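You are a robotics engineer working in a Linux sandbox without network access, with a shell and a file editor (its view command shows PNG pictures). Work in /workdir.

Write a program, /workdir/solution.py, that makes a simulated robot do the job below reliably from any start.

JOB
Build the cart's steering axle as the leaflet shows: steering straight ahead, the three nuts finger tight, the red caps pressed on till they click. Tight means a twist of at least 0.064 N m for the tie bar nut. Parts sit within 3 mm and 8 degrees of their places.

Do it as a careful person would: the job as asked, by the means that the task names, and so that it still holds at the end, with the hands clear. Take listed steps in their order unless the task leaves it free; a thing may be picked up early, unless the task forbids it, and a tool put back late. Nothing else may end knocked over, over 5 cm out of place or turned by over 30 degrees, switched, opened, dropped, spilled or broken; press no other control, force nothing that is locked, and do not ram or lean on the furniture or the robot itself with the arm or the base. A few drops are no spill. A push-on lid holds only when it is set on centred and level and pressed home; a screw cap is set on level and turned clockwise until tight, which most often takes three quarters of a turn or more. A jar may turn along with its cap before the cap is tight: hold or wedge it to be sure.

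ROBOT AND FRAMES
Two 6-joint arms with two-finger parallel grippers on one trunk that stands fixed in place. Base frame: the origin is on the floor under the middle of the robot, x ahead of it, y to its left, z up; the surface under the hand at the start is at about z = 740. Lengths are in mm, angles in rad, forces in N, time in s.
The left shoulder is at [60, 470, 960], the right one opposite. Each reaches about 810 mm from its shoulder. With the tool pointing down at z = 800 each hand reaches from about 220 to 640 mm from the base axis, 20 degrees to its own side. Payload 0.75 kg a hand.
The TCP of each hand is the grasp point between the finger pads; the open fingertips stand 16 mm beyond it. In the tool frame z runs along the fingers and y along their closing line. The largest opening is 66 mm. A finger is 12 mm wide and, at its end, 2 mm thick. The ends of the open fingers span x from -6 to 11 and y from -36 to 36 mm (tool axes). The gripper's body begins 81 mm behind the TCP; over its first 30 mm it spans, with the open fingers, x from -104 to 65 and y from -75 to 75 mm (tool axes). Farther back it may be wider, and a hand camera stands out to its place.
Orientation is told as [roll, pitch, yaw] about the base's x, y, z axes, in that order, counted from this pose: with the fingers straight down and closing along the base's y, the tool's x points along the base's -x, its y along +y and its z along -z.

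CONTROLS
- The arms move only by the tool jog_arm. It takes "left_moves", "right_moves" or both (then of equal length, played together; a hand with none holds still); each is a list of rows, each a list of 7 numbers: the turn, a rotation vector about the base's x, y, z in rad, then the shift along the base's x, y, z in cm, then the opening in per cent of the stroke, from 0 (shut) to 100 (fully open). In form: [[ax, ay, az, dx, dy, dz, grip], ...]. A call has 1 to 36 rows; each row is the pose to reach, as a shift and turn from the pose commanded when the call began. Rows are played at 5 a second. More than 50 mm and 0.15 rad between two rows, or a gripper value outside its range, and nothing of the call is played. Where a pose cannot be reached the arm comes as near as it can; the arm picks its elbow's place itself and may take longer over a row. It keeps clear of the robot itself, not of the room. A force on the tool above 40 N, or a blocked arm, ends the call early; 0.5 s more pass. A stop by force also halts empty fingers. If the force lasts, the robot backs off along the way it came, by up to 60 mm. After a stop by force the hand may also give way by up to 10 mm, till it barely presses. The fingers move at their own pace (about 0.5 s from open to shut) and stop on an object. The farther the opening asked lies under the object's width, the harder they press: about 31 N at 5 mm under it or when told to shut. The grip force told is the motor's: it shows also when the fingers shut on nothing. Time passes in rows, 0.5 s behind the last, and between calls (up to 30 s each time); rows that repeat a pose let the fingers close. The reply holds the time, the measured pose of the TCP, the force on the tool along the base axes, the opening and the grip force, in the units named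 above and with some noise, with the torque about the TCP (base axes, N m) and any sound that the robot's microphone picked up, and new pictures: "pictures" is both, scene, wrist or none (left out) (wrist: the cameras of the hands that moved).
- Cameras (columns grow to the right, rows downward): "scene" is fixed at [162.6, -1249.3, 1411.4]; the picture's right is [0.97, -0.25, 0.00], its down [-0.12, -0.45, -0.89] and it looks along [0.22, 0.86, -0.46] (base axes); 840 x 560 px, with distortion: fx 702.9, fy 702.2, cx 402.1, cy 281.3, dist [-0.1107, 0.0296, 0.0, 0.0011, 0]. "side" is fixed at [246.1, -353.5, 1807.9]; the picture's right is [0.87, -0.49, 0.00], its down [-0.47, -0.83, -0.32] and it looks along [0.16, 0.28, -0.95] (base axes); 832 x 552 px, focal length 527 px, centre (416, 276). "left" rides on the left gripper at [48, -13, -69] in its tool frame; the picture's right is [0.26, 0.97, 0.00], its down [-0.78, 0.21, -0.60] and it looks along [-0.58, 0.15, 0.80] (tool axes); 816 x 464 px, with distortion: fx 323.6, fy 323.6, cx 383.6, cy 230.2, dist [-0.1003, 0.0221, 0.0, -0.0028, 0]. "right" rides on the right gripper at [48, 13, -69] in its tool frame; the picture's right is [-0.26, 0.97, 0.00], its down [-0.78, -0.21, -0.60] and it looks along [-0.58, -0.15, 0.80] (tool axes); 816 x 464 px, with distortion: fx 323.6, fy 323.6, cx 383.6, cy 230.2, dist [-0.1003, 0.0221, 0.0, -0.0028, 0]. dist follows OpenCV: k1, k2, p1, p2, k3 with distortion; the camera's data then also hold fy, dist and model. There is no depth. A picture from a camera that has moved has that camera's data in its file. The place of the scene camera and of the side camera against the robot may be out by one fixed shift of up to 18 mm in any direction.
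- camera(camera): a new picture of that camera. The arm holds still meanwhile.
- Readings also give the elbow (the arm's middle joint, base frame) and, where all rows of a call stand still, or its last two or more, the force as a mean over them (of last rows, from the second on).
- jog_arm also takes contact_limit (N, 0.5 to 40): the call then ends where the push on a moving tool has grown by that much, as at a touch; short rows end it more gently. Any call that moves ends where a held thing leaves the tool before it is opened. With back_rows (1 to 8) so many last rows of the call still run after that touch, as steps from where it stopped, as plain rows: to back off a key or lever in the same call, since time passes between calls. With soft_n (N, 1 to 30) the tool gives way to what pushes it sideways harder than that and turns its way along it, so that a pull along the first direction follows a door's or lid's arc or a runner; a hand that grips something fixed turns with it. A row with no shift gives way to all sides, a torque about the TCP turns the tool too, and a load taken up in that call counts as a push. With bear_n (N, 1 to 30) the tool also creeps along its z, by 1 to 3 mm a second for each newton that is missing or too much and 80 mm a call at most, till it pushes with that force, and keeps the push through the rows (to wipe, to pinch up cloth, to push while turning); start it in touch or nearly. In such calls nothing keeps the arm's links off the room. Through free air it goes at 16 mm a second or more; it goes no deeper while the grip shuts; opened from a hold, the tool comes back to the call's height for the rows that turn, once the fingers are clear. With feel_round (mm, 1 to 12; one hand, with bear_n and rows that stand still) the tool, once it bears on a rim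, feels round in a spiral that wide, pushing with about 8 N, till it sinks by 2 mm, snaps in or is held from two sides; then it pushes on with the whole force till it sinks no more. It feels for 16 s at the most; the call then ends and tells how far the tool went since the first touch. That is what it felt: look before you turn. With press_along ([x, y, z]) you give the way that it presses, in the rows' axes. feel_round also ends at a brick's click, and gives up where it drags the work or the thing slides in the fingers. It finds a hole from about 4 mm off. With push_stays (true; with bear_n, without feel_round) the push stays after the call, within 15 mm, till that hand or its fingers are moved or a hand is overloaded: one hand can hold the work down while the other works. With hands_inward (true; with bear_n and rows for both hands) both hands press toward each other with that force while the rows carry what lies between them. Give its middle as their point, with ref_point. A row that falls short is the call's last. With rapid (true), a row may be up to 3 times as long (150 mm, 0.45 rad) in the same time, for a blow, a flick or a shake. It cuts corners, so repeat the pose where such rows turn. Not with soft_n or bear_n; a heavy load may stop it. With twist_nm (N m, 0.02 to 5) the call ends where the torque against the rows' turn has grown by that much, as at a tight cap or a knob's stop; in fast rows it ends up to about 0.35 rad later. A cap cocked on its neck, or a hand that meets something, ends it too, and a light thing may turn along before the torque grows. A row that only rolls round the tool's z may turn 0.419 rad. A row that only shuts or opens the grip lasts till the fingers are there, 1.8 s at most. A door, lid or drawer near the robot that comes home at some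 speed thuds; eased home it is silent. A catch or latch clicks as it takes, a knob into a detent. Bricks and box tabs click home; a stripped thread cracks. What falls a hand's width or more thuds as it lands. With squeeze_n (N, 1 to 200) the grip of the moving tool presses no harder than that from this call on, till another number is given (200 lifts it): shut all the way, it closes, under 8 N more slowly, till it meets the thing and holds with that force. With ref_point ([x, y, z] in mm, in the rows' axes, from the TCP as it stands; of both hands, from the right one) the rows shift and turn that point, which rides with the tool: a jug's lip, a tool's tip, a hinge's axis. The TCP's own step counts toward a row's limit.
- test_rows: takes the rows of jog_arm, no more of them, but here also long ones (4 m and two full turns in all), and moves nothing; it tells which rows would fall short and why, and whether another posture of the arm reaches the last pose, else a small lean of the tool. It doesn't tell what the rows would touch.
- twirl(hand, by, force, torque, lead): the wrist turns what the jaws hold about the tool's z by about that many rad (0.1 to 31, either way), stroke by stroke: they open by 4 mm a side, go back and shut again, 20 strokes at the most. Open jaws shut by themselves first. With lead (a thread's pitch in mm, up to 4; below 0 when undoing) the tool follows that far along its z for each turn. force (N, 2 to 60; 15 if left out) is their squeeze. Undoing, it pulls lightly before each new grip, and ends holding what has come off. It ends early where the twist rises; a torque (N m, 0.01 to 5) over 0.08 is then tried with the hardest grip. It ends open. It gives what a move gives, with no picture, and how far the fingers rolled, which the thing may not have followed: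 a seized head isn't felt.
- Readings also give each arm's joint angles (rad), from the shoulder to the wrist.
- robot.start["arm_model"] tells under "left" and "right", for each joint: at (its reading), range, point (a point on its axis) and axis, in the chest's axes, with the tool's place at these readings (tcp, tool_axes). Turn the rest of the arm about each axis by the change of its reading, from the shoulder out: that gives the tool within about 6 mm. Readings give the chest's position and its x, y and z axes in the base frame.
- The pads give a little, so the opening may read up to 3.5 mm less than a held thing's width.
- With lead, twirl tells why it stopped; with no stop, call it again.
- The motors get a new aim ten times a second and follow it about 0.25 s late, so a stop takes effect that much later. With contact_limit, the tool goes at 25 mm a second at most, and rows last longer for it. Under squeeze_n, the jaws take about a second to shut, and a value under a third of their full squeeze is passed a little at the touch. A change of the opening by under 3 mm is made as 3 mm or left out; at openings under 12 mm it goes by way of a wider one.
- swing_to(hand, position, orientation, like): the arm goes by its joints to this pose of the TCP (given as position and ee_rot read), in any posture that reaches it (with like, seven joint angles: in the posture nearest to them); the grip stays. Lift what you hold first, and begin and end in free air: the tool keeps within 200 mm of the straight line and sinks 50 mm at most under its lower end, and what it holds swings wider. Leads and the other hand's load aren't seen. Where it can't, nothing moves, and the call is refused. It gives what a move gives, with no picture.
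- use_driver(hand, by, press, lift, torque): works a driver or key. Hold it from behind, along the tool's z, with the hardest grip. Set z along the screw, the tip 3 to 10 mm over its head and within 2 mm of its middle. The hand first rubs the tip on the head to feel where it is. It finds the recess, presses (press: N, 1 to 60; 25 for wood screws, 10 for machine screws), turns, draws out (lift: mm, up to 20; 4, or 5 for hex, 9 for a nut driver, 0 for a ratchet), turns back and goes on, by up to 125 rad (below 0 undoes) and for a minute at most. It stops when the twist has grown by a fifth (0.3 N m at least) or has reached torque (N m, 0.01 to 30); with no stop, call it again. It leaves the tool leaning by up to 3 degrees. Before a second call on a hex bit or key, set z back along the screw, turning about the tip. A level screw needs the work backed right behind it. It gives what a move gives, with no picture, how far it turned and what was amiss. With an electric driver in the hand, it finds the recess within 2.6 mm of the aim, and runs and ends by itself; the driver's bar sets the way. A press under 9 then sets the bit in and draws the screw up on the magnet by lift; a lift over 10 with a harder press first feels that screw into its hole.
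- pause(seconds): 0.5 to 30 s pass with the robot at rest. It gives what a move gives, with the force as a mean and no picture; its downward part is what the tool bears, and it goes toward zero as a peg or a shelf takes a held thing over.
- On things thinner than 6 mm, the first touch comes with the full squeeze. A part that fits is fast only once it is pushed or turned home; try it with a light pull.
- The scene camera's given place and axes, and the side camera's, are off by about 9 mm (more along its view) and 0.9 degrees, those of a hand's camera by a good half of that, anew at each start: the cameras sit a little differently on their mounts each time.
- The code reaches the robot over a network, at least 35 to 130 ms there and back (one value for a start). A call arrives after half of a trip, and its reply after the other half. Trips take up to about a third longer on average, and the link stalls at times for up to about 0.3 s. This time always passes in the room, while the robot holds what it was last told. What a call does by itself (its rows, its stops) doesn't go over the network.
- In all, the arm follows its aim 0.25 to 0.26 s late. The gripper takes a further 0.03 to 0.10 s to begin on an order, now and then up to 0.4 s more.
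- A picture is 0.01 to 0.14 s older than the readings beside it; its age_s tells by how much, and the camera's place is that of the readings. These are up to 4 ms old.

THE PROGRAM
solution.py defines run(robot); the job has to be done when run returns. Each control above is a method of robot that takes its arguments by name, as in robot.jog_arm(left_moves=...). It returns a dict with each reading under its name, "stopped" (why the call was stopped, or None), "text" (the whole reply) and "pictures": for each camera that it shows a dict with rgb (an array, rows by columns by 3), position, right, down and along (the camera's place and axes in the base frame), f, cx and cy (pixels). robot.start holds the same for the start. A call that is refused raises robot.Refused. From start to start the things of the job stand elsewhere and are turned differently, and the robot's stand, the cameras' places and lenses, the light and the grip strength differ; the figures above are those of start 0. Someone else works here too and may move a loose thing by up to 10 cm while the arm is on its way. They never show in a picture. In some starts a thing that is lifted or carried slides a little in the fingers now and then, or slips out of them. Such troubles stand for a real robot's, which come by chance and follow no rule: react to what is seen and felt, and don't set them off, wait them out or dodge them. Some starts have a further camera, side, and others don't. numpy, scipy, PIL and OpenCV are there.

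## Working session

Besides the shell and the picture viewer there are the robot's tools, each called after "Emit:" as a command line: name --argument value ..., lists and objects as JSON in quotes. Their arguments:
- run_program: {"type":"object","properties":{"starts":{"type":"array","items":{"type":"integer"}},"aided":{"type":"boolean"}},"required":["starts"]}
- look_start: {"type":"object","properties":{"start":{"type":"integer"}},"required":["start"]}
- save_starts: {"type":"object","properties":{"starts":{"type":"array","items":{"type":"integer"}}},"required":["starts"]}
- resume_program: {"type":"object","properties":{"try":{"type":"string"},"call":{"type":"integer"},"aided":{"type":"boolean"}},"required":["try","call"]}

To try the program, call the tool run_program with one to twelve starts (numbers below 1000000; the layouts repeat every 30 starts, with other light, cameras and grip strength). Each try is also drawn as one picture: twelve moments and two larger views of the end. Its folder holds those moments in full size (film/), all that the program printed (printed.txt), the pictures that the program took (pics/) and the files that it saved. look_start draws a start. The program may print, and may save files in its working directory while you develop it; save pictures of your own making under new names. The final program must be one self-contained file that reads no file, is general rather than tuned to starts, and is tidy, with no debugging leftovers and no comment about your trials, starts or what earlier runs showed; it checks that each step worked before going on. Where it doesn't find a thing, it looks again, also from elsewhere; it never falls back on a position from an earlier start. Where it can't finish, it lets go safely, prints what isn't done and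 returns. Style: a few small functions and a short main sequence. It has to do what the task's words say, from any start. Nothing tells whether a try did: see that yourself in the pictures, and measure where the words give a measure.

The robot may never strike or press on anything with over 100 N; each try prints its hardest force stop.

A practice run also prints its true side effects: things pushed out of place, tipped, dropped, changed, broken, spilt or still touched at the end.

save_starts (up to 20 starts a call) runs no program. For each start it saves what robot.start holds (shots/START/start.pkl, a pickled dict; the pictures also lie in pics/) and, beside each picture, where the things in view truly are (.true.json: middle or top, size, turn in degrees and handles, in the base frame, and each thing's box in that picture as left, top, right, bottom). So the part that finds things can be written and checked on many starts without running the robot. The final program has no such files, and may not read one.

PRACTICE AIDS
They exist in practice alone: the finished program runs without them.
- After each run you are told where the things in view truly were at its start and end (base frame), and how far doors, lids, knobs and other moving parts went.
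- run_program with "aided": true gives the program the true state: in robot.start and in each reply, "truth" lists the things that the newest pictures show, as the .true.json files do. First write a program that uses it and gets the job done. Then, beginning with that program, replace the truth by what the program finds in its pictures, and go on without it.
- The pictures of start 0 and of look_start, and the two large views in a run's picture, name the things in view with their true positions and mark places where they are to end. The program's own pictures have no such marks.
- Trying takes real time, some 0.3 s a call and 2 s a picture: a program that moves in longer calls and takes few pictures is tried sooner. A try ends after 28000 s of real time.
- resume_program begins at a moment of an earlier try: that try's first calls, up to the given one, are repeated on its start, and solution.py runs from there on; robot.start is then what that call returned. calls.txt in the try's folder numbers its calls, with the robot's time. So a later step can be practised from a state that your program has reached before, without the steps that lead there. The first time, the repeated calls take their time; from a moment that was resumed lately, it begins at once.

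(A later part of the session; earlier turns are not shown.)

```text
[883 1833s] examine drawbar pin 0.95 [ -82.33 -205.94   22.15] moved [-0.09 -0.02  0.29] tilt 0
[883 1833s] plan right 0.3 True [-78.    -0.34   6.7 ] tilt 0
[886 1837s] at grasp [ 0.23  0.73  0.3   0.06  0.02 -0.02]
[887 1839s] gripped [ 0.13  0.34 -0.19 -0.01  0.11 -0.02] 18.4 of 20.0
[888 1840s] in hand 0.76 18.4 [-0.23  0.39  0.13] [0.09 1.76 0.01]
[890 1843s] in hand 0.93 18.4 [-0.32  0.43  0.2 ] [-0.01  0.09  0.  ]
[890 1843s] track yoke 0.61 [-0.33 -0.61 -0.07] 0.3
[894 1848s] lined up [0. 0.] [ 0.72  1.59 33.95  0.31 -0.17 -0.02]
[895 1849s] threading [ 1.02  3.55 28.95  0.63 -0.27 -0.35] rise 30 [-0.8, 0.5, 13.8]
[897 1851s] in hand 0.91 18.4 [-0.04 -0.14 -0.4 ] [-0.1  -0.83  0.02]
[897 1851s] track yoke 0.58 [-0.3  -0.61 -0.2 ] -1.0
[899 1854s] lined up [-0.25 -0.5 ] [ 0.22 -0.42 32.63 -0.01 -0.07  0.01]
[900 1855s] threading [ 1.78  3.54 29.69  1.   -0.59 -0.06] rise 30 [-1.3, -0.8, 11.7]
[902 1857s] in hand 0.88 18.4 [-0.24  0.17 -0.08] [-0.08 -0.07 -0.  ]
[902 1857s] track yoke 0.6 [ 0.09 -0.6  -0.39] -2.5
[906 1862s] lined up [-1.5  0. ] [-1.74 -1.99 32.86 -0.52  0.3   0.17]
[907 1863s] threading [-0.05  1.66 22.99  0.16 -0.32  0.06] rise 30 [-0.1, 0.5, 2.3]
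[908 1864s] down 0 [ 0.36  1.2   8.7   0.26 -0.39  0.08] [-0.1, 1.0, 0.8]
[909 1866s] down 0 [ 1.2   3.01  1.51  0.54 -0.47  0.03] [-1.1, -0.8, 8.1]
[912 1870s] track yoke 0.56 [-0.11  0.15 -0.37] -5.1
[912 1870s] seat drawbar pin 0.85 0.94 [ 0.32 -0.31  3.26]
[912 1870s] MARK set_steering
[913 1873s] track yoke 0.67 [-0.34  0.05  0.37] -4.9
[917 1879s] at grasp [-0.63  0.07  0.63 -0.02  0.04  0.13]
[918 1881s] gripped [-0.87 -0.09  0.18  0.23  0.24 -0.15] 21.4 of 22.0
[919 1882s] track right knuckle 0.33 [0.25 0.39 0.38] -1.9
[919 1882s] steer 0.6 [-1.3, -0.3, -0.2] 21.4
[920 1883s] track right knuckle 0.38 [-0.36 -0.13  0.49] -0.7
[920 1883s] steer 3.2 [-4.4, -2.6, 1.4] 21.4
[921 1885s] track right knuckle 0.4 [-0.23 -0.13  0.61] -0.1
[921 1885s] steer 4.4 [-4.0, -4.4, 3.3] 21.4
[922 1886s] track right knuckle 0.42 [-0.11 -0.19  0.35] 0.2
[922 1886s] steer 5.3 [-3.8, -3.2, 2.1] 21.4
[926 1893s] track right knuckle 0.5 [-0.64  0.18  0.31] 0.5
[928 1899s] track left knuckle 0.67 [ 0.02 -0.05 -0.66] -0.4
[930 1907s] track yoke 0.69 [-0.05 -0.11  0.14] -0.8
[931 1909s] track right knuckle 0.47 [-0.53  0.06  0.28] 0.3
[933 1916s] track left knuckle 0.59 [-0.48  0.18 -0.59] -0.7
The steering axle is built.
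[935 1921s] MARK end
real s 3704 cpu s 250

start 58: the program ran to its end; ended at 1916 s after 947 calls; force stops 0; side effects: none; picture: runs/028_start58/film.png
truly, at the start (base frame, mm): left steering knuckle middle [509.0, 175.0, 768.0], turned 92.0 degrees; right steering knuckle middle [297.0, -414.0, 768.0], turned 94.0 degrees; steering yoke middle [547.0, -494.0, 765.0], turned -129.0 degrees; steering tie bar middle [581.0, -50.0, 768.0], turned -90.0 degrees; thrust collar middle [502.0, 69.0, 756.0], turned -74.0 degrees; link spacer middle [560.0, 284.0, 757.0], turned -149.0 degrees; tie bar washer middle [385.0, -282.0, 762.0], turned -90.0 degrees; thrust collar middle [283.0, 53.0, 752.0], turned -84.0 degrees; link spacer middle [429.0, 237.0, 757.0], turned -23.0 degrees; tie bar washer middle [385.0, -334.0, 762.0], turned -90.0 degrees; thrust collar middle [492.0, 308.0, 756.0], turned -127.0 degrees; link spacer middle [486.0, 360.0, 757.0], turned -170.0 degrees; tie bar washer middle [385.0, -386.0, 762.0], turned -90.0 degrees; drawbar pin middle [294.0, -236.0, 774.0], turned -52.0 degrees; tie bar nut middle [421.0, -406.0, 756.0], turned -179.0 degrees; kingpin cap middle [331.0, 239.0, 759.0], turned -1.0 degrees
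truly, at the end (base frame, mm): left steering knuckle middle [467.0, 117.0, 800.0], turned -90.0 degrees; right steering knuckle middle [468.0, -217.0, 800.0], turned -89.0 degrees; steering yoke middle [427.0, -50.0, 801.0], turned -90.0 degrees; steering tie bar middle [509.0, -50.0, 801.0], turned -90.0 degrees; thrust collar middle [429.0, -50.0, 781.0], turned -70.0 degrees; link spacer middle [508.0, 90.0, 794.0], turned 161.0 degrees; tie bar washer middle [509.0, -50.0, 804.0], turned -65.0 degrees; thrust collar middle [428.0, 90.0, 781.0], turned -39.0 degrees; link spacer middle [508.0, -50.0, 794.0], turned -51.0 degrees; tie bar washer middle [509.0, 91.0, 804.0], turned -11.0 degrees; thrust collar middle [429.0, -190.0, 781.0], turned 169.0 degrees; link spacer middle [508.0, -189.0, 794.0], turned 140.0 degrees; tie bar washer middle [509.0, -190.0, 804.0], turned -96.0 degrees; drawbar pin middle [351.0, -49.0, 784.0], turned -35.0 degrees; tie bar nut middle [509.0, -50.0, 809.0], turned -90.0 degrees; kingpin cap middle [429.0, -50.0, 825.0], turned 155.0 degrees
.5
[892 1801s] at grasp [-0.23 -0.58 -0.86 -0.22  0.03  0.  ]
[893 1803s] gripped [-0.33 -0.58 -1.16 -0.22  0.03  0.  ] 32.5 of 32.0
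[894 1804s] track yoke 0.58 [0.73 0.19 0.47] -48.1
[894 1804s] steer -47.3 [4.9, 5.1, 1.7] 32.5
[895 1806s] track yoke 0.61 [ 0.76 -0.33  0.83] -31.6
[895 1806s] steer -30.1 [4.9, 6.1, 0.3] 32.5
[896 1808s] track yoke 0.64 [ 0.76 -0.42  0.54] -15.0
[896 1808s] steer -12.9 [3.2, 5.5, 0.3] 32.5
[897 1809s] track yoke 0.61 [ 0.62 -0.16  0.45] -2.1
[897 1809s] steer 0.4 [3.3, 4.2, -0.2] 32.5
[898 1810s] track yoke 0.63 [ 0.63 -0.27  0.3 ] -0.2
[898 1810s] steer 2.6 [3.7, 6.0, -0.6] 32.5
[902 1818s] track right knuckle 0.55 [0.23 0.47 0.51] -1.7
[904 1824s] track left knuckle 0.62 [0.62 0.04 0.63] -1.7
[906 1831s] track yoke 0.62 [ 0.39 -0.17  0.49] -0.1
[907 1833s] track right knuckle 0.52 [ 0.27 -0.13 -0.04] -1.0
[909 1840s] track left knuckle 0.62 [0.64 0.03 0.52] -1.6
[909 1840s] MARK drawbar pin
[912 1852s] examine drawbar pin 0.98 [-134.01 -186.03   22.08] moved [0.32 0.13 0.2 ] tilt 0
[912 1852s] plan right 0.3 True [-78.     0.65   6.7 ] tilt 0
[915 1856s] at grasp [-0.66 -0.41  0.16  0.01  0.19 -0.2 ]
[916 1857s] gripped [-0.86 -0.61 -0.14 -0.03  0.22 -0.2 ] 18.6 of 20.0
[917 1859s] in hand 0.67 18.6 [ 0.31  0.05 -0.41] [0.   2.32 0.02]
[919 1862s] in hand 0.7 18.6 [-0.03 -0.67 -0.12] [-0.07 -1.19  0.04]
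[919 1862s] track yoke 0.59 [ 0.77 -0.03  0.22] -0.7
[920 1863s] lined up [0. 0.] [-0.06 -0.69 32.51 -0.02  0.14  0.22]
[921 1864s] threading [ 0.59  0.78 23.13  0.08  0.09 -0.25] rise 30 [0.5, 0.9, 0.6]
[922 1866s] down 0 [ 0.66  0.99  8.65  0.12  0.05 -0.28] [-0.5, 0.4, 1.9]
[923 1867s] down 0 [ 1.35  2.86  2.17  0.34 -0.26 -0.18] [0.4, 1.7, 7.1]
[926 1871s] track yoke 0.56 [ 0.82 -0.14  0.15] -2.6
[926 1871s] seat drawbar pin 0.95 0.89 [ 0.68 -0.21  3.87]
[926 1871s] MARK set_steering
[927 1874s] track yoke 0.63 [ 0.59  0.66 -0.01] -2.3
[931 1880s] at grasp [ 2.47  0.37  0.94  0.21 -0.56 -0.12]
[933 1882s] gripped [ 1.07 -0.23 -1.17  0.09 -0.39 -0.12] 21.5 of 22.0
[934 1883s] track right knuckle 0.47 [0.67 0.25 0.53] 0.5
[934 1883s] steer 0.8 [-3.9, -2.3, -0.1] 21.5
[938 1889s] track right knuckle 0.53 [ 0.41  0.38 -0.07] 0.3
[940 1895s] track left knuckle 0.64 [ 0.62 -0.11  0.41] 0.1
[942 1903s] track yoke 0.62 [0.61 0.04 0.68] 0.1
[943 1905s] track right knuckle 0.6 [ 0.2  -0.18  0.29] 1.2
[945 1911s] track left knuckle 0.62 [0.74 0.08 0.32] -0.0
The steering axle is built.
[947 1916s] MARK end
real s 3737 cpu s 279

start 33: the program ran to its end; ended at 2014 s after 941 calls; force stops 0; side effects: none; picture: runs/028_start33/film.png
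truly, at the start (base frame, mm): left steering knuckle middle [339.0, 199.0, 768.0], turned -1.0 degrees; right steering knuckle middle [607.0, -400.0, 768.0], turned -47.0 degrees; steering yoke middle [428.0, -488.0, 764.0], turned 107.0 degrees; steering tie bar middle [581.0, -50.0, 768.0], turned -90.0 degrees; thrust collar middle [288.0, -74.0, 752.0], turned -164.0 degrees; link spacer middle [337.0, 68.0, 757.0], turned -16.0 degrees; tie bar washer middle [385.0, -282.0, 762.0], turned -90.0 degrees; thrust collar middle [387.0, 281.0, 756.0], turned -18.0 degrees; link spacer middle [598.0, 196.0, 757.0], turned 133.0 degrees; tie bar washer middle [385.0, -334.0, 762.0], turned -90.0 degrees; thrust collar middle [382.0, 367.0, 756.0], turned 87.0 degrees; link spacer middle [301.0, 383.0, 748.0], turned 167.0 degrees; tie bar washer middle [385.0, -386.0, 762.0], turned -90.0 degrees; drawbar pin middle [284.0, -338.0, 762.0], turned 140.0 degrees; tie bar nut middle [301.0, -489.0, 744.0], turned -171.0 degrees; kingpin cap middle [348.0, -14.0, 759.0], turned -44.0 degrees
truly, at the end (base frame, mm): left steering knuckle middle [467.0, 117.0, 800.0], turned -91.0 degrees; right steering knuckle middle [467.0, -217.0, 800.0], turned -90.0 degrees; steering yoke middle [426.0, -50.0, 801.0], turned -90.0 degrees; steering tie bar middle [508.0, -50.0, 801.0], turned -90.0 degrees; thrust collar middle [428.0, 90.0, 781.0], turned 28.0 degrees; link spacer middle [508.0, -190.0, 794.0], turned -59.0 degrees; tie bar washer middle [508.0, -50.0, 804.0], turned -79.0 degrees; thrust collar middle [428.0, -50.0, 781.0], turned 131.0 degrees; link spacer middle [508.0, -51.0, 794.0], turned -134.0 degrees; tie bar washer middle [509.0, -189.0, 804.0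], turned -146.0 degrees; thrust collar middle [428.0, -190.0, 781.0], turned -3.0 degrees; link spacer middle [508.0, 88.0, 794.0], turned -19.0 degrees; tie bar washer middle [508.0, 89.0, 804.0], turned -59.0 degrees; drawbar pin middle [351.0, -49.0, 784.0], turned 154.0 degrees; tie bar nut middle [508.0, 89.0, 809.0], turned 144.0 degrees; kingpin cap middle [428.0, -50.0, 825.0], turned -70.0 degrees
t grasp [-0.09 -0.39 -0.38 -0.3   0.12  0.08]
[885 1896s] gripped [ 0.12 -0.69 -2.88 -0.3  -0.08 -0.06] 32.4 of 32.0
[886 1898s] track yoke 0.6 [ 0.34 -0.04 -0.05] -42.9
[886 1898s] steer -42.6 [3.3, 5.6, 2.0] 32.4
[887 1900s] track yoke 0.6 [ 0.29 -0.04 -0.11] -25.8
[887 1900s] steer -25.4 [4.2, 5.3, 1.8] 32.4
[888 1902s] track yoke 0.65 [ 0.42  0.23 -0.04] -8.4
[888 1902s] steer -8.2 [2.9, 3.4, 0.1] 32.4
[889 1903s] track yoke 0.66 [ 0.15 -0.03 -0.06] -1.5
[889 1903s] steer -1.6 [3.8, 6.0, 0.1] 32.4
[890 1905s] track yoke 0.65 [0.21 0.04 0.16] -0.2
[890 1905s] steer -0.0 [0.6, 2.8, 0.2] 32.4
[894 1912s] track right knuckle 0.51 [-0.21  0.28  0.21] -0.9
[896 1918s] track left knuckle 0.56 [-0.   -0.76 -1.18] -0.6
[898 1926s] track yoke 0.72 [-0.14  0.16 -0.01] 0.1
[899 1928s] track right knuckle 0.53 [0.09 0.28 0.21] -1.3
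[901 1934s] track left knuckle 0.57 [ 0.15 -0.7  -1.2 ] -0.6
[901 1934s] MARK drawbar pin
[904 1946s] examine drawbar pin 0.97 [-144.08 -287.88    9.79] moved [-0.19 -0.7  -0.41] tilt 0
[904 1946s] plan right 0.3 True [-78.     0.16   6.7 ] tilt 0
[907 1950s] at grasp [ 0.18  0.1  -0.03  0.    0.11  0.22]
[908 1952s] gripped [ 0.46 -0.28 -0.15 -0.32 -0.1  -0.35] 18.7 of 20.0
[909 1954s] in hand 0.76 18.7 [ 0.07  0.28 -0.31] [-0.08  0.78  0.03]
[911 1957s] in hand 0.81 18.7 [-0.15 -0.22  0.07] [ 0.03 -0.65 -0.  ]
[911 1957s] track yoke 0.56 [ 0.07  0.2  -0.24] -0.3
[915 1962s] lined up [0. 0.] [-1.1  -1.74 32.79 -0.57  0.27  0.07]
[916 1963s] threading [ 0.42 -0.03 22.24  0.02 -0.18 -0.01] rise 30 [1.1, 0.5, 1.6]
[917 1964s] down 0 [ 0.71  0.08  7.21  0.01 -0.11  0.09] [0.0, 1.5, 0.7]
[918 1965s] down 0 [ 0.96  0.89  1.69  0.26 -0.25 -0.03] [0.2, 1.2, 4.8]
[921 1970s] track yoke 0.55 [ 0.16  0.33 -0.27] -1.3
[921 1970s] seat drawbar pin 0.77 0.94 [ 0.34 -0.06  3.46]
[921 1970s] MARK set_steering
[922 1972s] track yoke 0.62 [-0.14  0.01  0.13] -0.8
[923 1974s] track right knuckle 0.5 [-0.26  0.55  0.15] -1.5
[927 1980s] at grasp [-1.34  0.53  0.47  0.08  0.    0.27]
[928 1982s] gripped [-1.43  0.53  0.28  0.31  0.07  0.21] 21.6 of 22.0
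[929 1983s] track right knuckle 0.38 [-0.18 -0.14 -0.08] 0.3
[929 1983s] steer 0.0 [2.2, 1.2, 4.0] 21.6
[934 1994s] track left knuckle 0.55 [-0.03 -0.79 -0.94] -0.7
[936 2001s] track yoke 0.72 [ 0.05 -0.13 -0.38] -0.2
[937 2003s] track right knuckle 0.53 [-0.02  0.04  0.29] 0.0
[939 2010s] track left knuckle 0.56 [ 0.46 -0.41 -0.98] -0.6
The steering axle is built.
[941 2014s] MARK end
real s 3823 cpu s 321
```

```bash
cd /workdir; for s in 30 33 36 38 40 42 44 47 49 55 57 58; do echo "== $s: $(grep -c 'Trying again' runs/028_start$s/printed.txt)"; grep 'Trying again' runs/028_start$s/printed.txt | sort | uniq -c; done
```

```text
== 30: 5
      4 Trying again, as no hand can take the nut.
      1 Trying again, as the nut is not where it was seen.
== 33: 1
      1 Trying again, as the fingers have missed the nut.
== 36: 12
      6 Trying again, as no hand can take the spacer.
      6 Trying again, as no spacer is to be found.
== 38: 0
== 40: 12
     11 Trying again, as no hand can take the tie bar.
      1 Trying again, as the tie bar is not on all three studs.
== 42: 1
      1 Trying again, as the right knuckle is not between the fingers.
== 44: 1
      1 Trying again, as the thrust collar is not where it was seen.
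== 47: 2
      1 Trying again, as the left arm was stopped on its way.
      1 Trying again, as the spacer lay under the steering.
== 49: 13
      4 Trying again, as no hand can take the nut.
      5 Trying again, as no nut is to be found.
      1 Trying again, as the left arm was stopped on its way.
      2 Trying again, as the nut is not where it was seen.
      1 Trying again, as the tie bar does not go on its pin.
== 55: 5
      1 Trying again, as the left arm was stopped on its way.
      1 Trying again, as the nut lay under the steering.
      1 Trying again, as the spacer lay under the steering.
      1 Trying again, as the yoke has turned between the fingers.
      1 Trying again, as the yoke sticks on its pin.
== 57: 1
      1 Trying again, as the nut is not between the fingers.
== 58: 1
      1 Trying again, as the spacer is not where it was seen.
```

View /workdir/runs/028_start36/film.png

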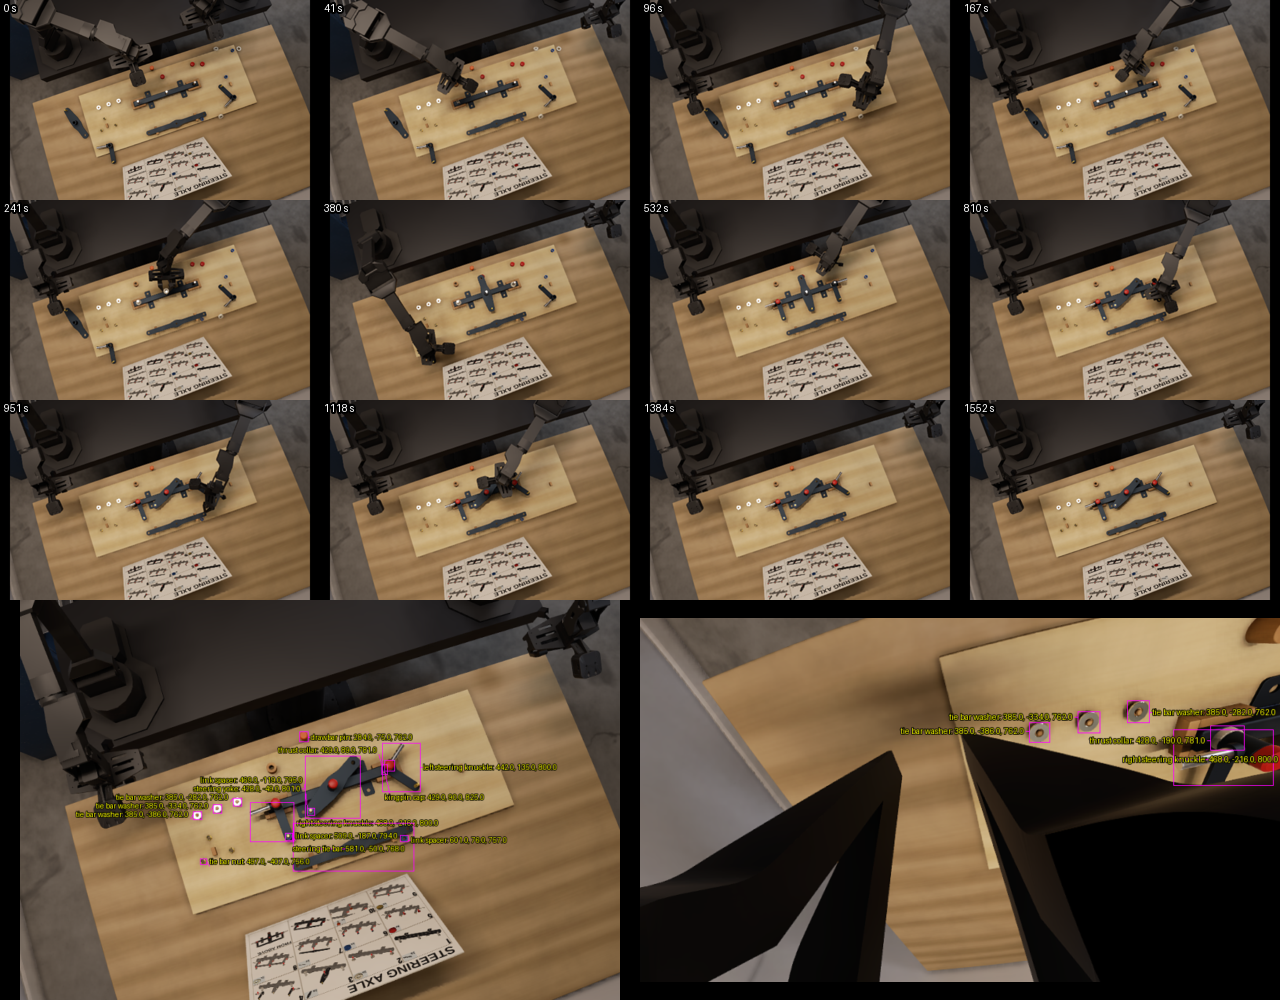

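```bash
cd /workdir; cat src/h_planning.py src/g_moving.py
```

```text
# ---------------------------------------------------------------- planning grasps

PAD = np.array([3.4, 0, 13.0])
LEANS = np.arange(-24, 24) * np.pi / 24
YAWS = turn(Z * np.arange(8)[:, None] * np.pi / 4)
HOVER, ROOM, PLAY = 40.0, 12.0, 7.0
SPOTS = [np.array([x, y, 0.0]) for x in (-100, -72, 75, 105) for y in range(-360, 361, 40)]
ANGLES = np.linspace(-1.1, 1.1, 11)
SWEEP = np.vstack([carry(pose(Y * y, turn(Z * angle)), kind.skin)[:, :2] for kind, y in zip(LINKS, PINS) for angle in ANGLES])


class Seat:
    """Where a part belongs on another, how far over that place it has to start, and how far over it it is let go."""

    def __init__(self, host, place, rise, drop=0):
        self.host, self.place, self.rise, self.drop = host, place, rise, drop

    @property
    def pose(self):
        return pose(carry(self.host.pose, self.place))

    @property
    def on_stud(self):
        return self.host.kind in LINKS and self.place[0] == LEVER


class Plan:
    """One carry: the hand, its poses at the grasp and at the release, the part's width and its pose at the release."""

    def __init__(self, cost, arm, tool, release=None, width=0, goal=None, final=False):
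        self.cost, self.arm, self.tool, self.release = cost, arm, tool, release
        self.width, self.goal, self.final = width, goal, final


def cost_of(plan):
    return plan.cost


def links(bench):
    return [link for kind in LINKS for link in bench.of(kind)]


def swept(place, margin):
    """Whether the links come this near to a place as they swing."""
    return norm(SWEEP - place[:2], axis=1).min() < margin


@functools.cache
def grasps(kind):
    """Tool poses in the part's frame for each grip and lean, with their widths and costs.

    A grip at no height is taken with the fingertips' lowest corners on the ground.
    """
    points, closings, widths, costs = (np.array(column, float) for column in zip(*kind.grips))
    ahead = unit(np.cross(closings, -Z))
    rotations = np.stack([ahead, closings, np.cross(ahead, closings)], -1)[:, None] @ turn(Y * LEANS[:, None])
    low = 3 * (LEANS / 0.25).clip(-1, 1)
    corners = np.c_[PAD[0] - low, 0 * low, FINGERTIPS[0, 2] + (5 - abs(low)) * np.tan(abs(LEANS).clip(0, 1))]
    pads = np.where(points[:, None, 2:] > 0, PAD, corners)
    return pose(points[:, None] - (rotations @ pads[..., None])[..., 0], rotations), widths, costs[:, None] + np.minimum(2 * LEANS ** 2, 1)


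def access(arm, kind, T, relief, rise, room):
    """For each grasp on a part at this pose, its cost and the tool's pose, at the best of the part's turns."""
    own, widths, _ = grasps(kind)
    spins = pose(rotation=turn(Z * np.arange(kind.turns)[:, None] * 2 * np.pi / kind.turns))
    tools = (T @ spins)[:, None, None] @ own
    costs = np.full(tools.shape[:3], np.inf)
    for grip, width in enumerate(widths):
        able = (tools[:, grip, :, 2, 2] < -0.55) & (abs(tools[:, grip, :, 2, 1]) < 0.45)
        if able.any():
            able[able] = arm.reaches(tools[:, grip][able]) & arm.reaches(shifted(tools[:, grip][able], Z * rise))
        if able.any():
            costs[:, grip][able] = hand_cost(arm, tools[:, grip][able], width + room, relief)
    best = costs.argmin(0)
    return costs.min(0), np.take_along_axis(tools, best[None, ..., None, None], 0)[0]


def hand_cost(arm, tools, width, relief):
    """How awkward these poses are for an open hand: leaning, stretched out, twisted, close to things or with a flat view."""
    points, q = carry(tools, hand_points(width)), arm.joints(tools)
    body = points[:, :len(BODY_SKIN)]
    cost = 6 * (1 + tools[:, 2, 2]) + 6 * tools[:, 2, 1] ** 2 + 0.1 * q[:, 5] ** 2 + 0.3 * q[:, 3] ** 2 + 3 * (0.85 - q[:, 2]).clip(0)
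    cost += 0.5 * (unit(PAD - arm.mount[:3, 3]) @ tools[:, 2, :3].T).clip(None, -0.2) ** -2 - 0.5
    cost += 1.0 * (relief.clearance(points, 4.5) < -1) + 1.0 * (relief.clearance(body, 9) < 10) + arm.dislike(tools)
    return np.where((relief.clearance(points, 1.5) > -1) & (relief.clearance(body, 4.5) > 2), cost, np.inf)


def pair(arm, part, pick, put, slips=(0,), final=False):
    """The best plan with one grasp for both ends, or with leans that differ by a few steps for a tilted release."""
    _, widths, costs = grasps(part.kind)
    totals = np.array([pick[0] + costs + np.roll(put[0], -slip, 1) + 0.4 * slip ** 2 for slip in slips])
    slip, grip, lean = np.unravel_index(totals.argmin(), totals.shape)
    tool, release = pick[1][grip, lean], put[1][grip, (lean + slips[slip]) % len(LEANS)]
    return Plan(totals.min(), arm, tool, release, widths[grip], release @ inverse(tool) @ part.pose, final)


def free_places(bench, part, toward, rotations):
    """The part's poses at free places on the board, those on its way toward a place first."""
    kind, relief = part.kind, bench.relief(part)
    spots = sorted(SPOTS, key=lambda spot: norm(spot - toward) + 0.6 * norm(spot - part.middle))
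    poses = rested(kind, np.concatenate([posed(kind, spot, rotations) for spot in spots]), relief)
    points = carry(poses, kind.skin)
    return poses[(abs(relief.under(points, 18)) < 0.5).all(1) & (abs(relief.under(points)) < 0.5).all(1)]


def plan_carry(bench, part, seat, arms=None):
    """The best way to take a part to its seat, or else to a place on the board from which that is easier."""
    kind, around, relief = part.kind, bench.relief(), bench.relief(part)
    picks = {arm: access(arm, kind, part.pose, around, HOVER, ROOM) for arm in arms or bench.arms}
    puts = {arm: access(arm, kind, shifted(seat.pose, Z * seat.drop), relief, seat.rise + 10, PLAY) for arm in bench.arms}
    for costs, _ in puts.values():
        costs += (300 if kind is NUT else 5 * (kind.turns > 1)) * LEANS ** 2
    best = min((pair(arm, part, picks[arm], puts[arm], final=True) for arm in picks), key=cost_of)
    if bench.covers(part, 7.5):
        return Plan(np.inf, best.arm, best.tool)
    if all(np.isinf(costs).all() for costs, _ in picks.values()):
        return min((plan_dislodging(bench, arm, part) for arm in picks), key=cost_of) if kind.turns > 1 else best
    if best.cost < 3.5 or kind is TIE_BAR:
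        return best
    for rotations in [YAWS[:1] if kind.turns > 6 else YAWS] + [YAWS @ turn(Y * np.pi / 2)] * int(part.tilt > 1):
        relays = (plan_relay(part, stage, seat.drop, relief, picks, puts) for stage in free_places(bench, part, seat.pose[:3, 3], rotations)[:160])
        best = min([best, *itertools.islice((plan for plan in relays if np.isfinite(plan.cost)), 12)], key=cost_of)
        if np.isfinite(best.cost):
            break
    return best


def plan_relay(part, stage, drop, relief, picks, puts):
    """The best way to take a part to a pose on the board, with the cost of going on from there."""
    kind, slips = part.kind, range(-3, 4) if part.kind.turns > 1 else (0,)
    over = {arm: access(arm, kind, shifted(stage, Z * drop), relief, HOVER, ROOM) for arm in picks}
    plan = min((pair(arm, part, picks[arm], over[arm], slips) for arm in picks), key=cost_of)
    if np.isfinite(plan.cost):
        there = {arm: over[arm] if arm in over and not drop else access(arm, kind, stage, relief, HOVER, ROOM) for arm in puts}
        onward = min(pair(arm, part, there[arm], puts[arm]).cost for arm in puts)
        if stage[2, 2] < 0.5:
            upright = access(plan.arm, kind, pose(stage[:3, 3] * (1, 1, 0)), relief, HOVER, ROOM)
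            onward = min(onward, 5 + pair(plan.arm, part, there[plan.arm], upright, slips).cost)
        plan.cost += 2 + onward
    return plan


def plan_dislodging(bench, arm, part):
    """The best way to take a part that no proper grip reaches, and to lay it on a free place near by."""
    rough, relief, best = Part(part.kind.rough, part.pose), bench.relief(), Plan(np.inf, arm, None)
    pick = access(arm, rough.kind, part.pose, relief, HOVER, ROOM)
    if np.isfinite(pick[0]).any():
        for stage in free_places(bench, part, part.middle, YAWS[::2] @ part.pose[:3, :3])[:12]:
            best = min(best, pair(arm, rough, pick, access(arm, rough.kind, stage, relief, HOVER, ROOM)), key=cost_of)
    best.cost += 20
    return best


def grasp_cost(bench, part):
    if bench.covers(part, 7.5):
        return np.inf
    relief, costs = bench.relief(), grasps(part.kind)[2] + 3 * bench.covers(part, 15)
    return min((access(arm, part.kind, part.pose, relief, HOVER, ROOM)[0] + costs).min() for arm in bench.arms)


def plan_uncovering(bench, part):
    """The link that hinders the grasp on a part and an angle at which it does so least, if there is such a link."""
    if not swept(part.middle, 70):
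        return None
    best, least = None, grasp_cost(bench, part) - 1.8
    for link in bench.of(YOKE) if bench.tied else [link for link in links(bench) if link.seat and norm(link.middle - part.middle) < 170]:
        for angle in ANGLES:
            change = abs(angle - yaw_of(link.pose))
            with bench.swung(link, angle):
                cost = grasp_cost(bench, part) + 0.3 * change
            if cost < least and change > 0.1:
                best, least = (link, angle), cost
    return best


def plan_haul(bench, part, goal, relief):
    """The best way to hold a part by its handle, from where it is to a goal in a relief, with no need to unwind the wrist between."""
    handle, ends, plans = Part(part.kind.handle, part.pose), ((part.pose, bench.relief()), (goal, relief)), []
    for arm in bench.arms:
        pick, put = (access(arm, handle.kind, T, around, HOVER, ROOM) for T, around in ends)
        pick[0][abs(arm.joints(pick[1]) - arm.joints(put[1]))[..., 5] > np.pi] = np.inf
        plans.append(pair(arm, handle, pick, put))
    return min(plans, key=cost_of)


def plan_swing(bench, link, angle):
    """The best way to swing a link to an angle, or else part of the way. Gives the plan, the link to hold and its last angle."""
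    options, way = [], angle - yaw_of(link.pose)
    for share in (1, 0.6, 0.3):
        for held in links(bench) if bench.tied else [link]:
            aim = yaw_of(held.pose) + share * way
            with bench.swung(held, aim):
                goal, relief = held.pose, bench.relief()
            plan = plan_haul(bench, held, goal, relief)
            plan.cost += 2 * (held is not link) + 10 * (1 - share)
            options.append((plan, held, aim))
            if plan.cost < 4:
                return options[-1]
    return min(options, key=lambda option: option[0].cost)


def plan_touch(bench, place):
    """The best way to reach a place high on the axle: with the hand upright, and the arm bent enough to move finely."""
    plans, leans = [], np.arange(0, 0.7, 0.02)
    for arm in bench.arms:
        rotations = turn(Z * np.arctan2(*(place - arm.shoulder)[1::-1])) @ turn(-Y * leans[:, None]) @ DOWN
        tools = pose(place - rotations @ PAD, rotations)
        costs = leans + 0.5 * (0.9 - arm.joints(tools)[:, 2]).clip(0) + 10 * ~arm.reaches(shifted(tools, Z * 30))
        plans.append(Plan(costs.min(), arm, tools[costs.argmin()]))
    return min(plans, key=cost_of)


def handy_angle(bench, link):
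    """The angle of a link at which a hand works well at its stud, with a liking for the angle that it has."""
    def cost(angle):
        place = link.pose[:3, 3] + turn(Z * angle) @ (LEVER, 0, 20)
        return plan_touch(bench, place).cost + 0.05 * (angle != now) + 0.03 * abs(angle) + 0.01 * abs(angle - now)
    now = yaw_of(link.pose)
    return min([now, *ANGLES], key=cost)

# ---------------------------------------------------------------- moving about and looking

RAISE = np.array([0, -1.0, 0, 0, 1.0, 0])
PARKING = pose((250, 0, -10), DOWN)


def travel(bench, arm, goal, picture=False):
    """Takes the tool to a pose, over everything that stands between, once the other arm is out of the way."""
    for other in bench.arms:
        if other is not arm and not other.parked:
            park(bench, other)
    arm.aims.append(goal)
    hop(bench, arm, goal, picture)


def hop(bench, arm, goal, picture=False):
    relief, points = bench.relief(arm.load), arm.hand_points()
    way = np.linspace(arm.q, arm.joints(goal), 30)
    for lift in np.arange(0, 0.5, 0.02):
        if relief.clearance(carry(arm.tool(way + lift * RAISE), points), 9).min() > 16 and clears_deck(way + lift * RAISE).all():
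            break
    if not arm.follow([way[0] + lift * RAISE, way[-1] + lift * RAISE, way[-1]] if lift else [way[-1]], picture=picture):
        raise Trouble(f'the {arm.hand} arm was stopped on its way')


def park(bench, arm):
    hop(bench, arm, shifted(PARKING, arm.shoulder))
    arm.parked = True


def look_at(bench, arm, place, distance, earlier=(), floor=45):
    """A picture of a place, with the hand turned otherwise than at the earlier tool poses."""
    bearing = np.arctan2(*(place - arm.shoulder)[1::-1])
    angles = np.mgrid[bearing:bearing + 1, -0.6:0.31:0.15, -1.6:1.61:0.2].reshape(3, -1).T
    rotations = np.tile(Rotation.from_euler('ZYZ', angles).as_matrix() @ DOWN, (4, 1, 1))
    sights, further = rotations @ unit(np.array([-0.25, 0.1 * arm.side, 0.96])), np.repeat([1, 1.15, 1.35, 1.7], len(angles))
    tools = pose(place - sights * (distance * further)[:, None] - rotations @ arm.mount[:3, 3], rotations)
    cost = 4 * further + 2 * sights[:, 2] + 0.1 * norm(arm.joints(tools) - arm.q, axis=1) + arm.dislike(tools)
    for tool in earlier:
        apart = Rotation.from_matrix(rotations @ tool[:3, :3].T).magnitude()
        cost += np.exp(-apart / 0.5) + np.exp(-angle_between(sights, place - carry(tool, arm.mount[:3, 3])) / 0.3)
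    clear = bench.relief(arm.load).clearance(carry(tools, arm.hand_points()), 18) > floor
    cost[~(clear & arm.reaches(tools))] = np.inf
    if np.isinf(cost.min()):
        raise Trouble(f'the {arm.hand} hand cannot look at {place.round()}')
    travel(bench, arm, tools[cost.argmin()], picture=True)
    return arm.look()


def observe(bench, link, along=40, earlier=()):
    """Measures a link's angle from a picture of a place along its lever, and gives that picture."""
    place = carry(link.pose, X * along)
    view = look_at(bench, bench.nearest_arm(place), place, 170, [view.tool for view in earlier], 20)
    bench.track(view, link, 0.45)
    return view


def find_jig(bench, arm):
    """Places the arm roughly against the jig. Gives a view of the beam and what was known of the arm's errors before."""
    views, found = [], []
    for x, y in ((0, 0), (0, 40), (-60, 0), (60, 0), (0, -80), (0, 100)):
        views.append(look_at(bench, arm, np.array([x, y * arm.side, 0.0]), 320, [view.tool for view in views], 70))
        found.append((*find_beam(views[-1]), views[-1]))
        score, beam_pose, view = max(found, key=lambda entry: entry[0])
        if score > 0.6 or (score > 0.45 and len(views) > 2):
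            prior = arm.errors - np.r_[beam_pose[:3, 3], np.zeros(15)]
            arm.errors[:3] = carry(inverse(beam_pose), arm.shoulder)
            arm.errors[3] -= yaw_of(beam_pose)
            return view, prior
    raise Stuck(f'the {arm.hand} camera does not find the beam')


def calibrate(bench, arm):
    """Learns the arm's errors from views of the jig, which then go on over this arm's half of the table."""
    view, prior = find_jig(bench, arm)
    views = [view]
    fit_errors(arm, views, prior, (20, 12, 7, 4))
    for x, y, distance in SURVEY:
        place = np.array([x, y * arm.side, 0.0])
        views.append(look_at(bench, arm, place, distance, [view.tool for view in views if view.aims_near(place)]))
        fit_errors(arm, views, prior, (20, 12, 7, 4) if len(views) < 5 else (10, 5))
    if np.median(fit_errors(arm, views, prior, (3, 2.5))) < 0.4:
        raise Stuck(f"the {arm.hand} camera's pictures do not fit the jig")
    bench.views += views


SURVEY = [(0, 60, 280), (0, 100, 240), (40, 40, 260), (0, 130, 180), (0, 85, 180), (130, 150, 260), (-90, 160, 240), (-90, 180, 240),
          (140, 260, 260), (150, 400, 280), (120, 420, 280), (-60, 400, 260), (-60, 380, 260)]
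```

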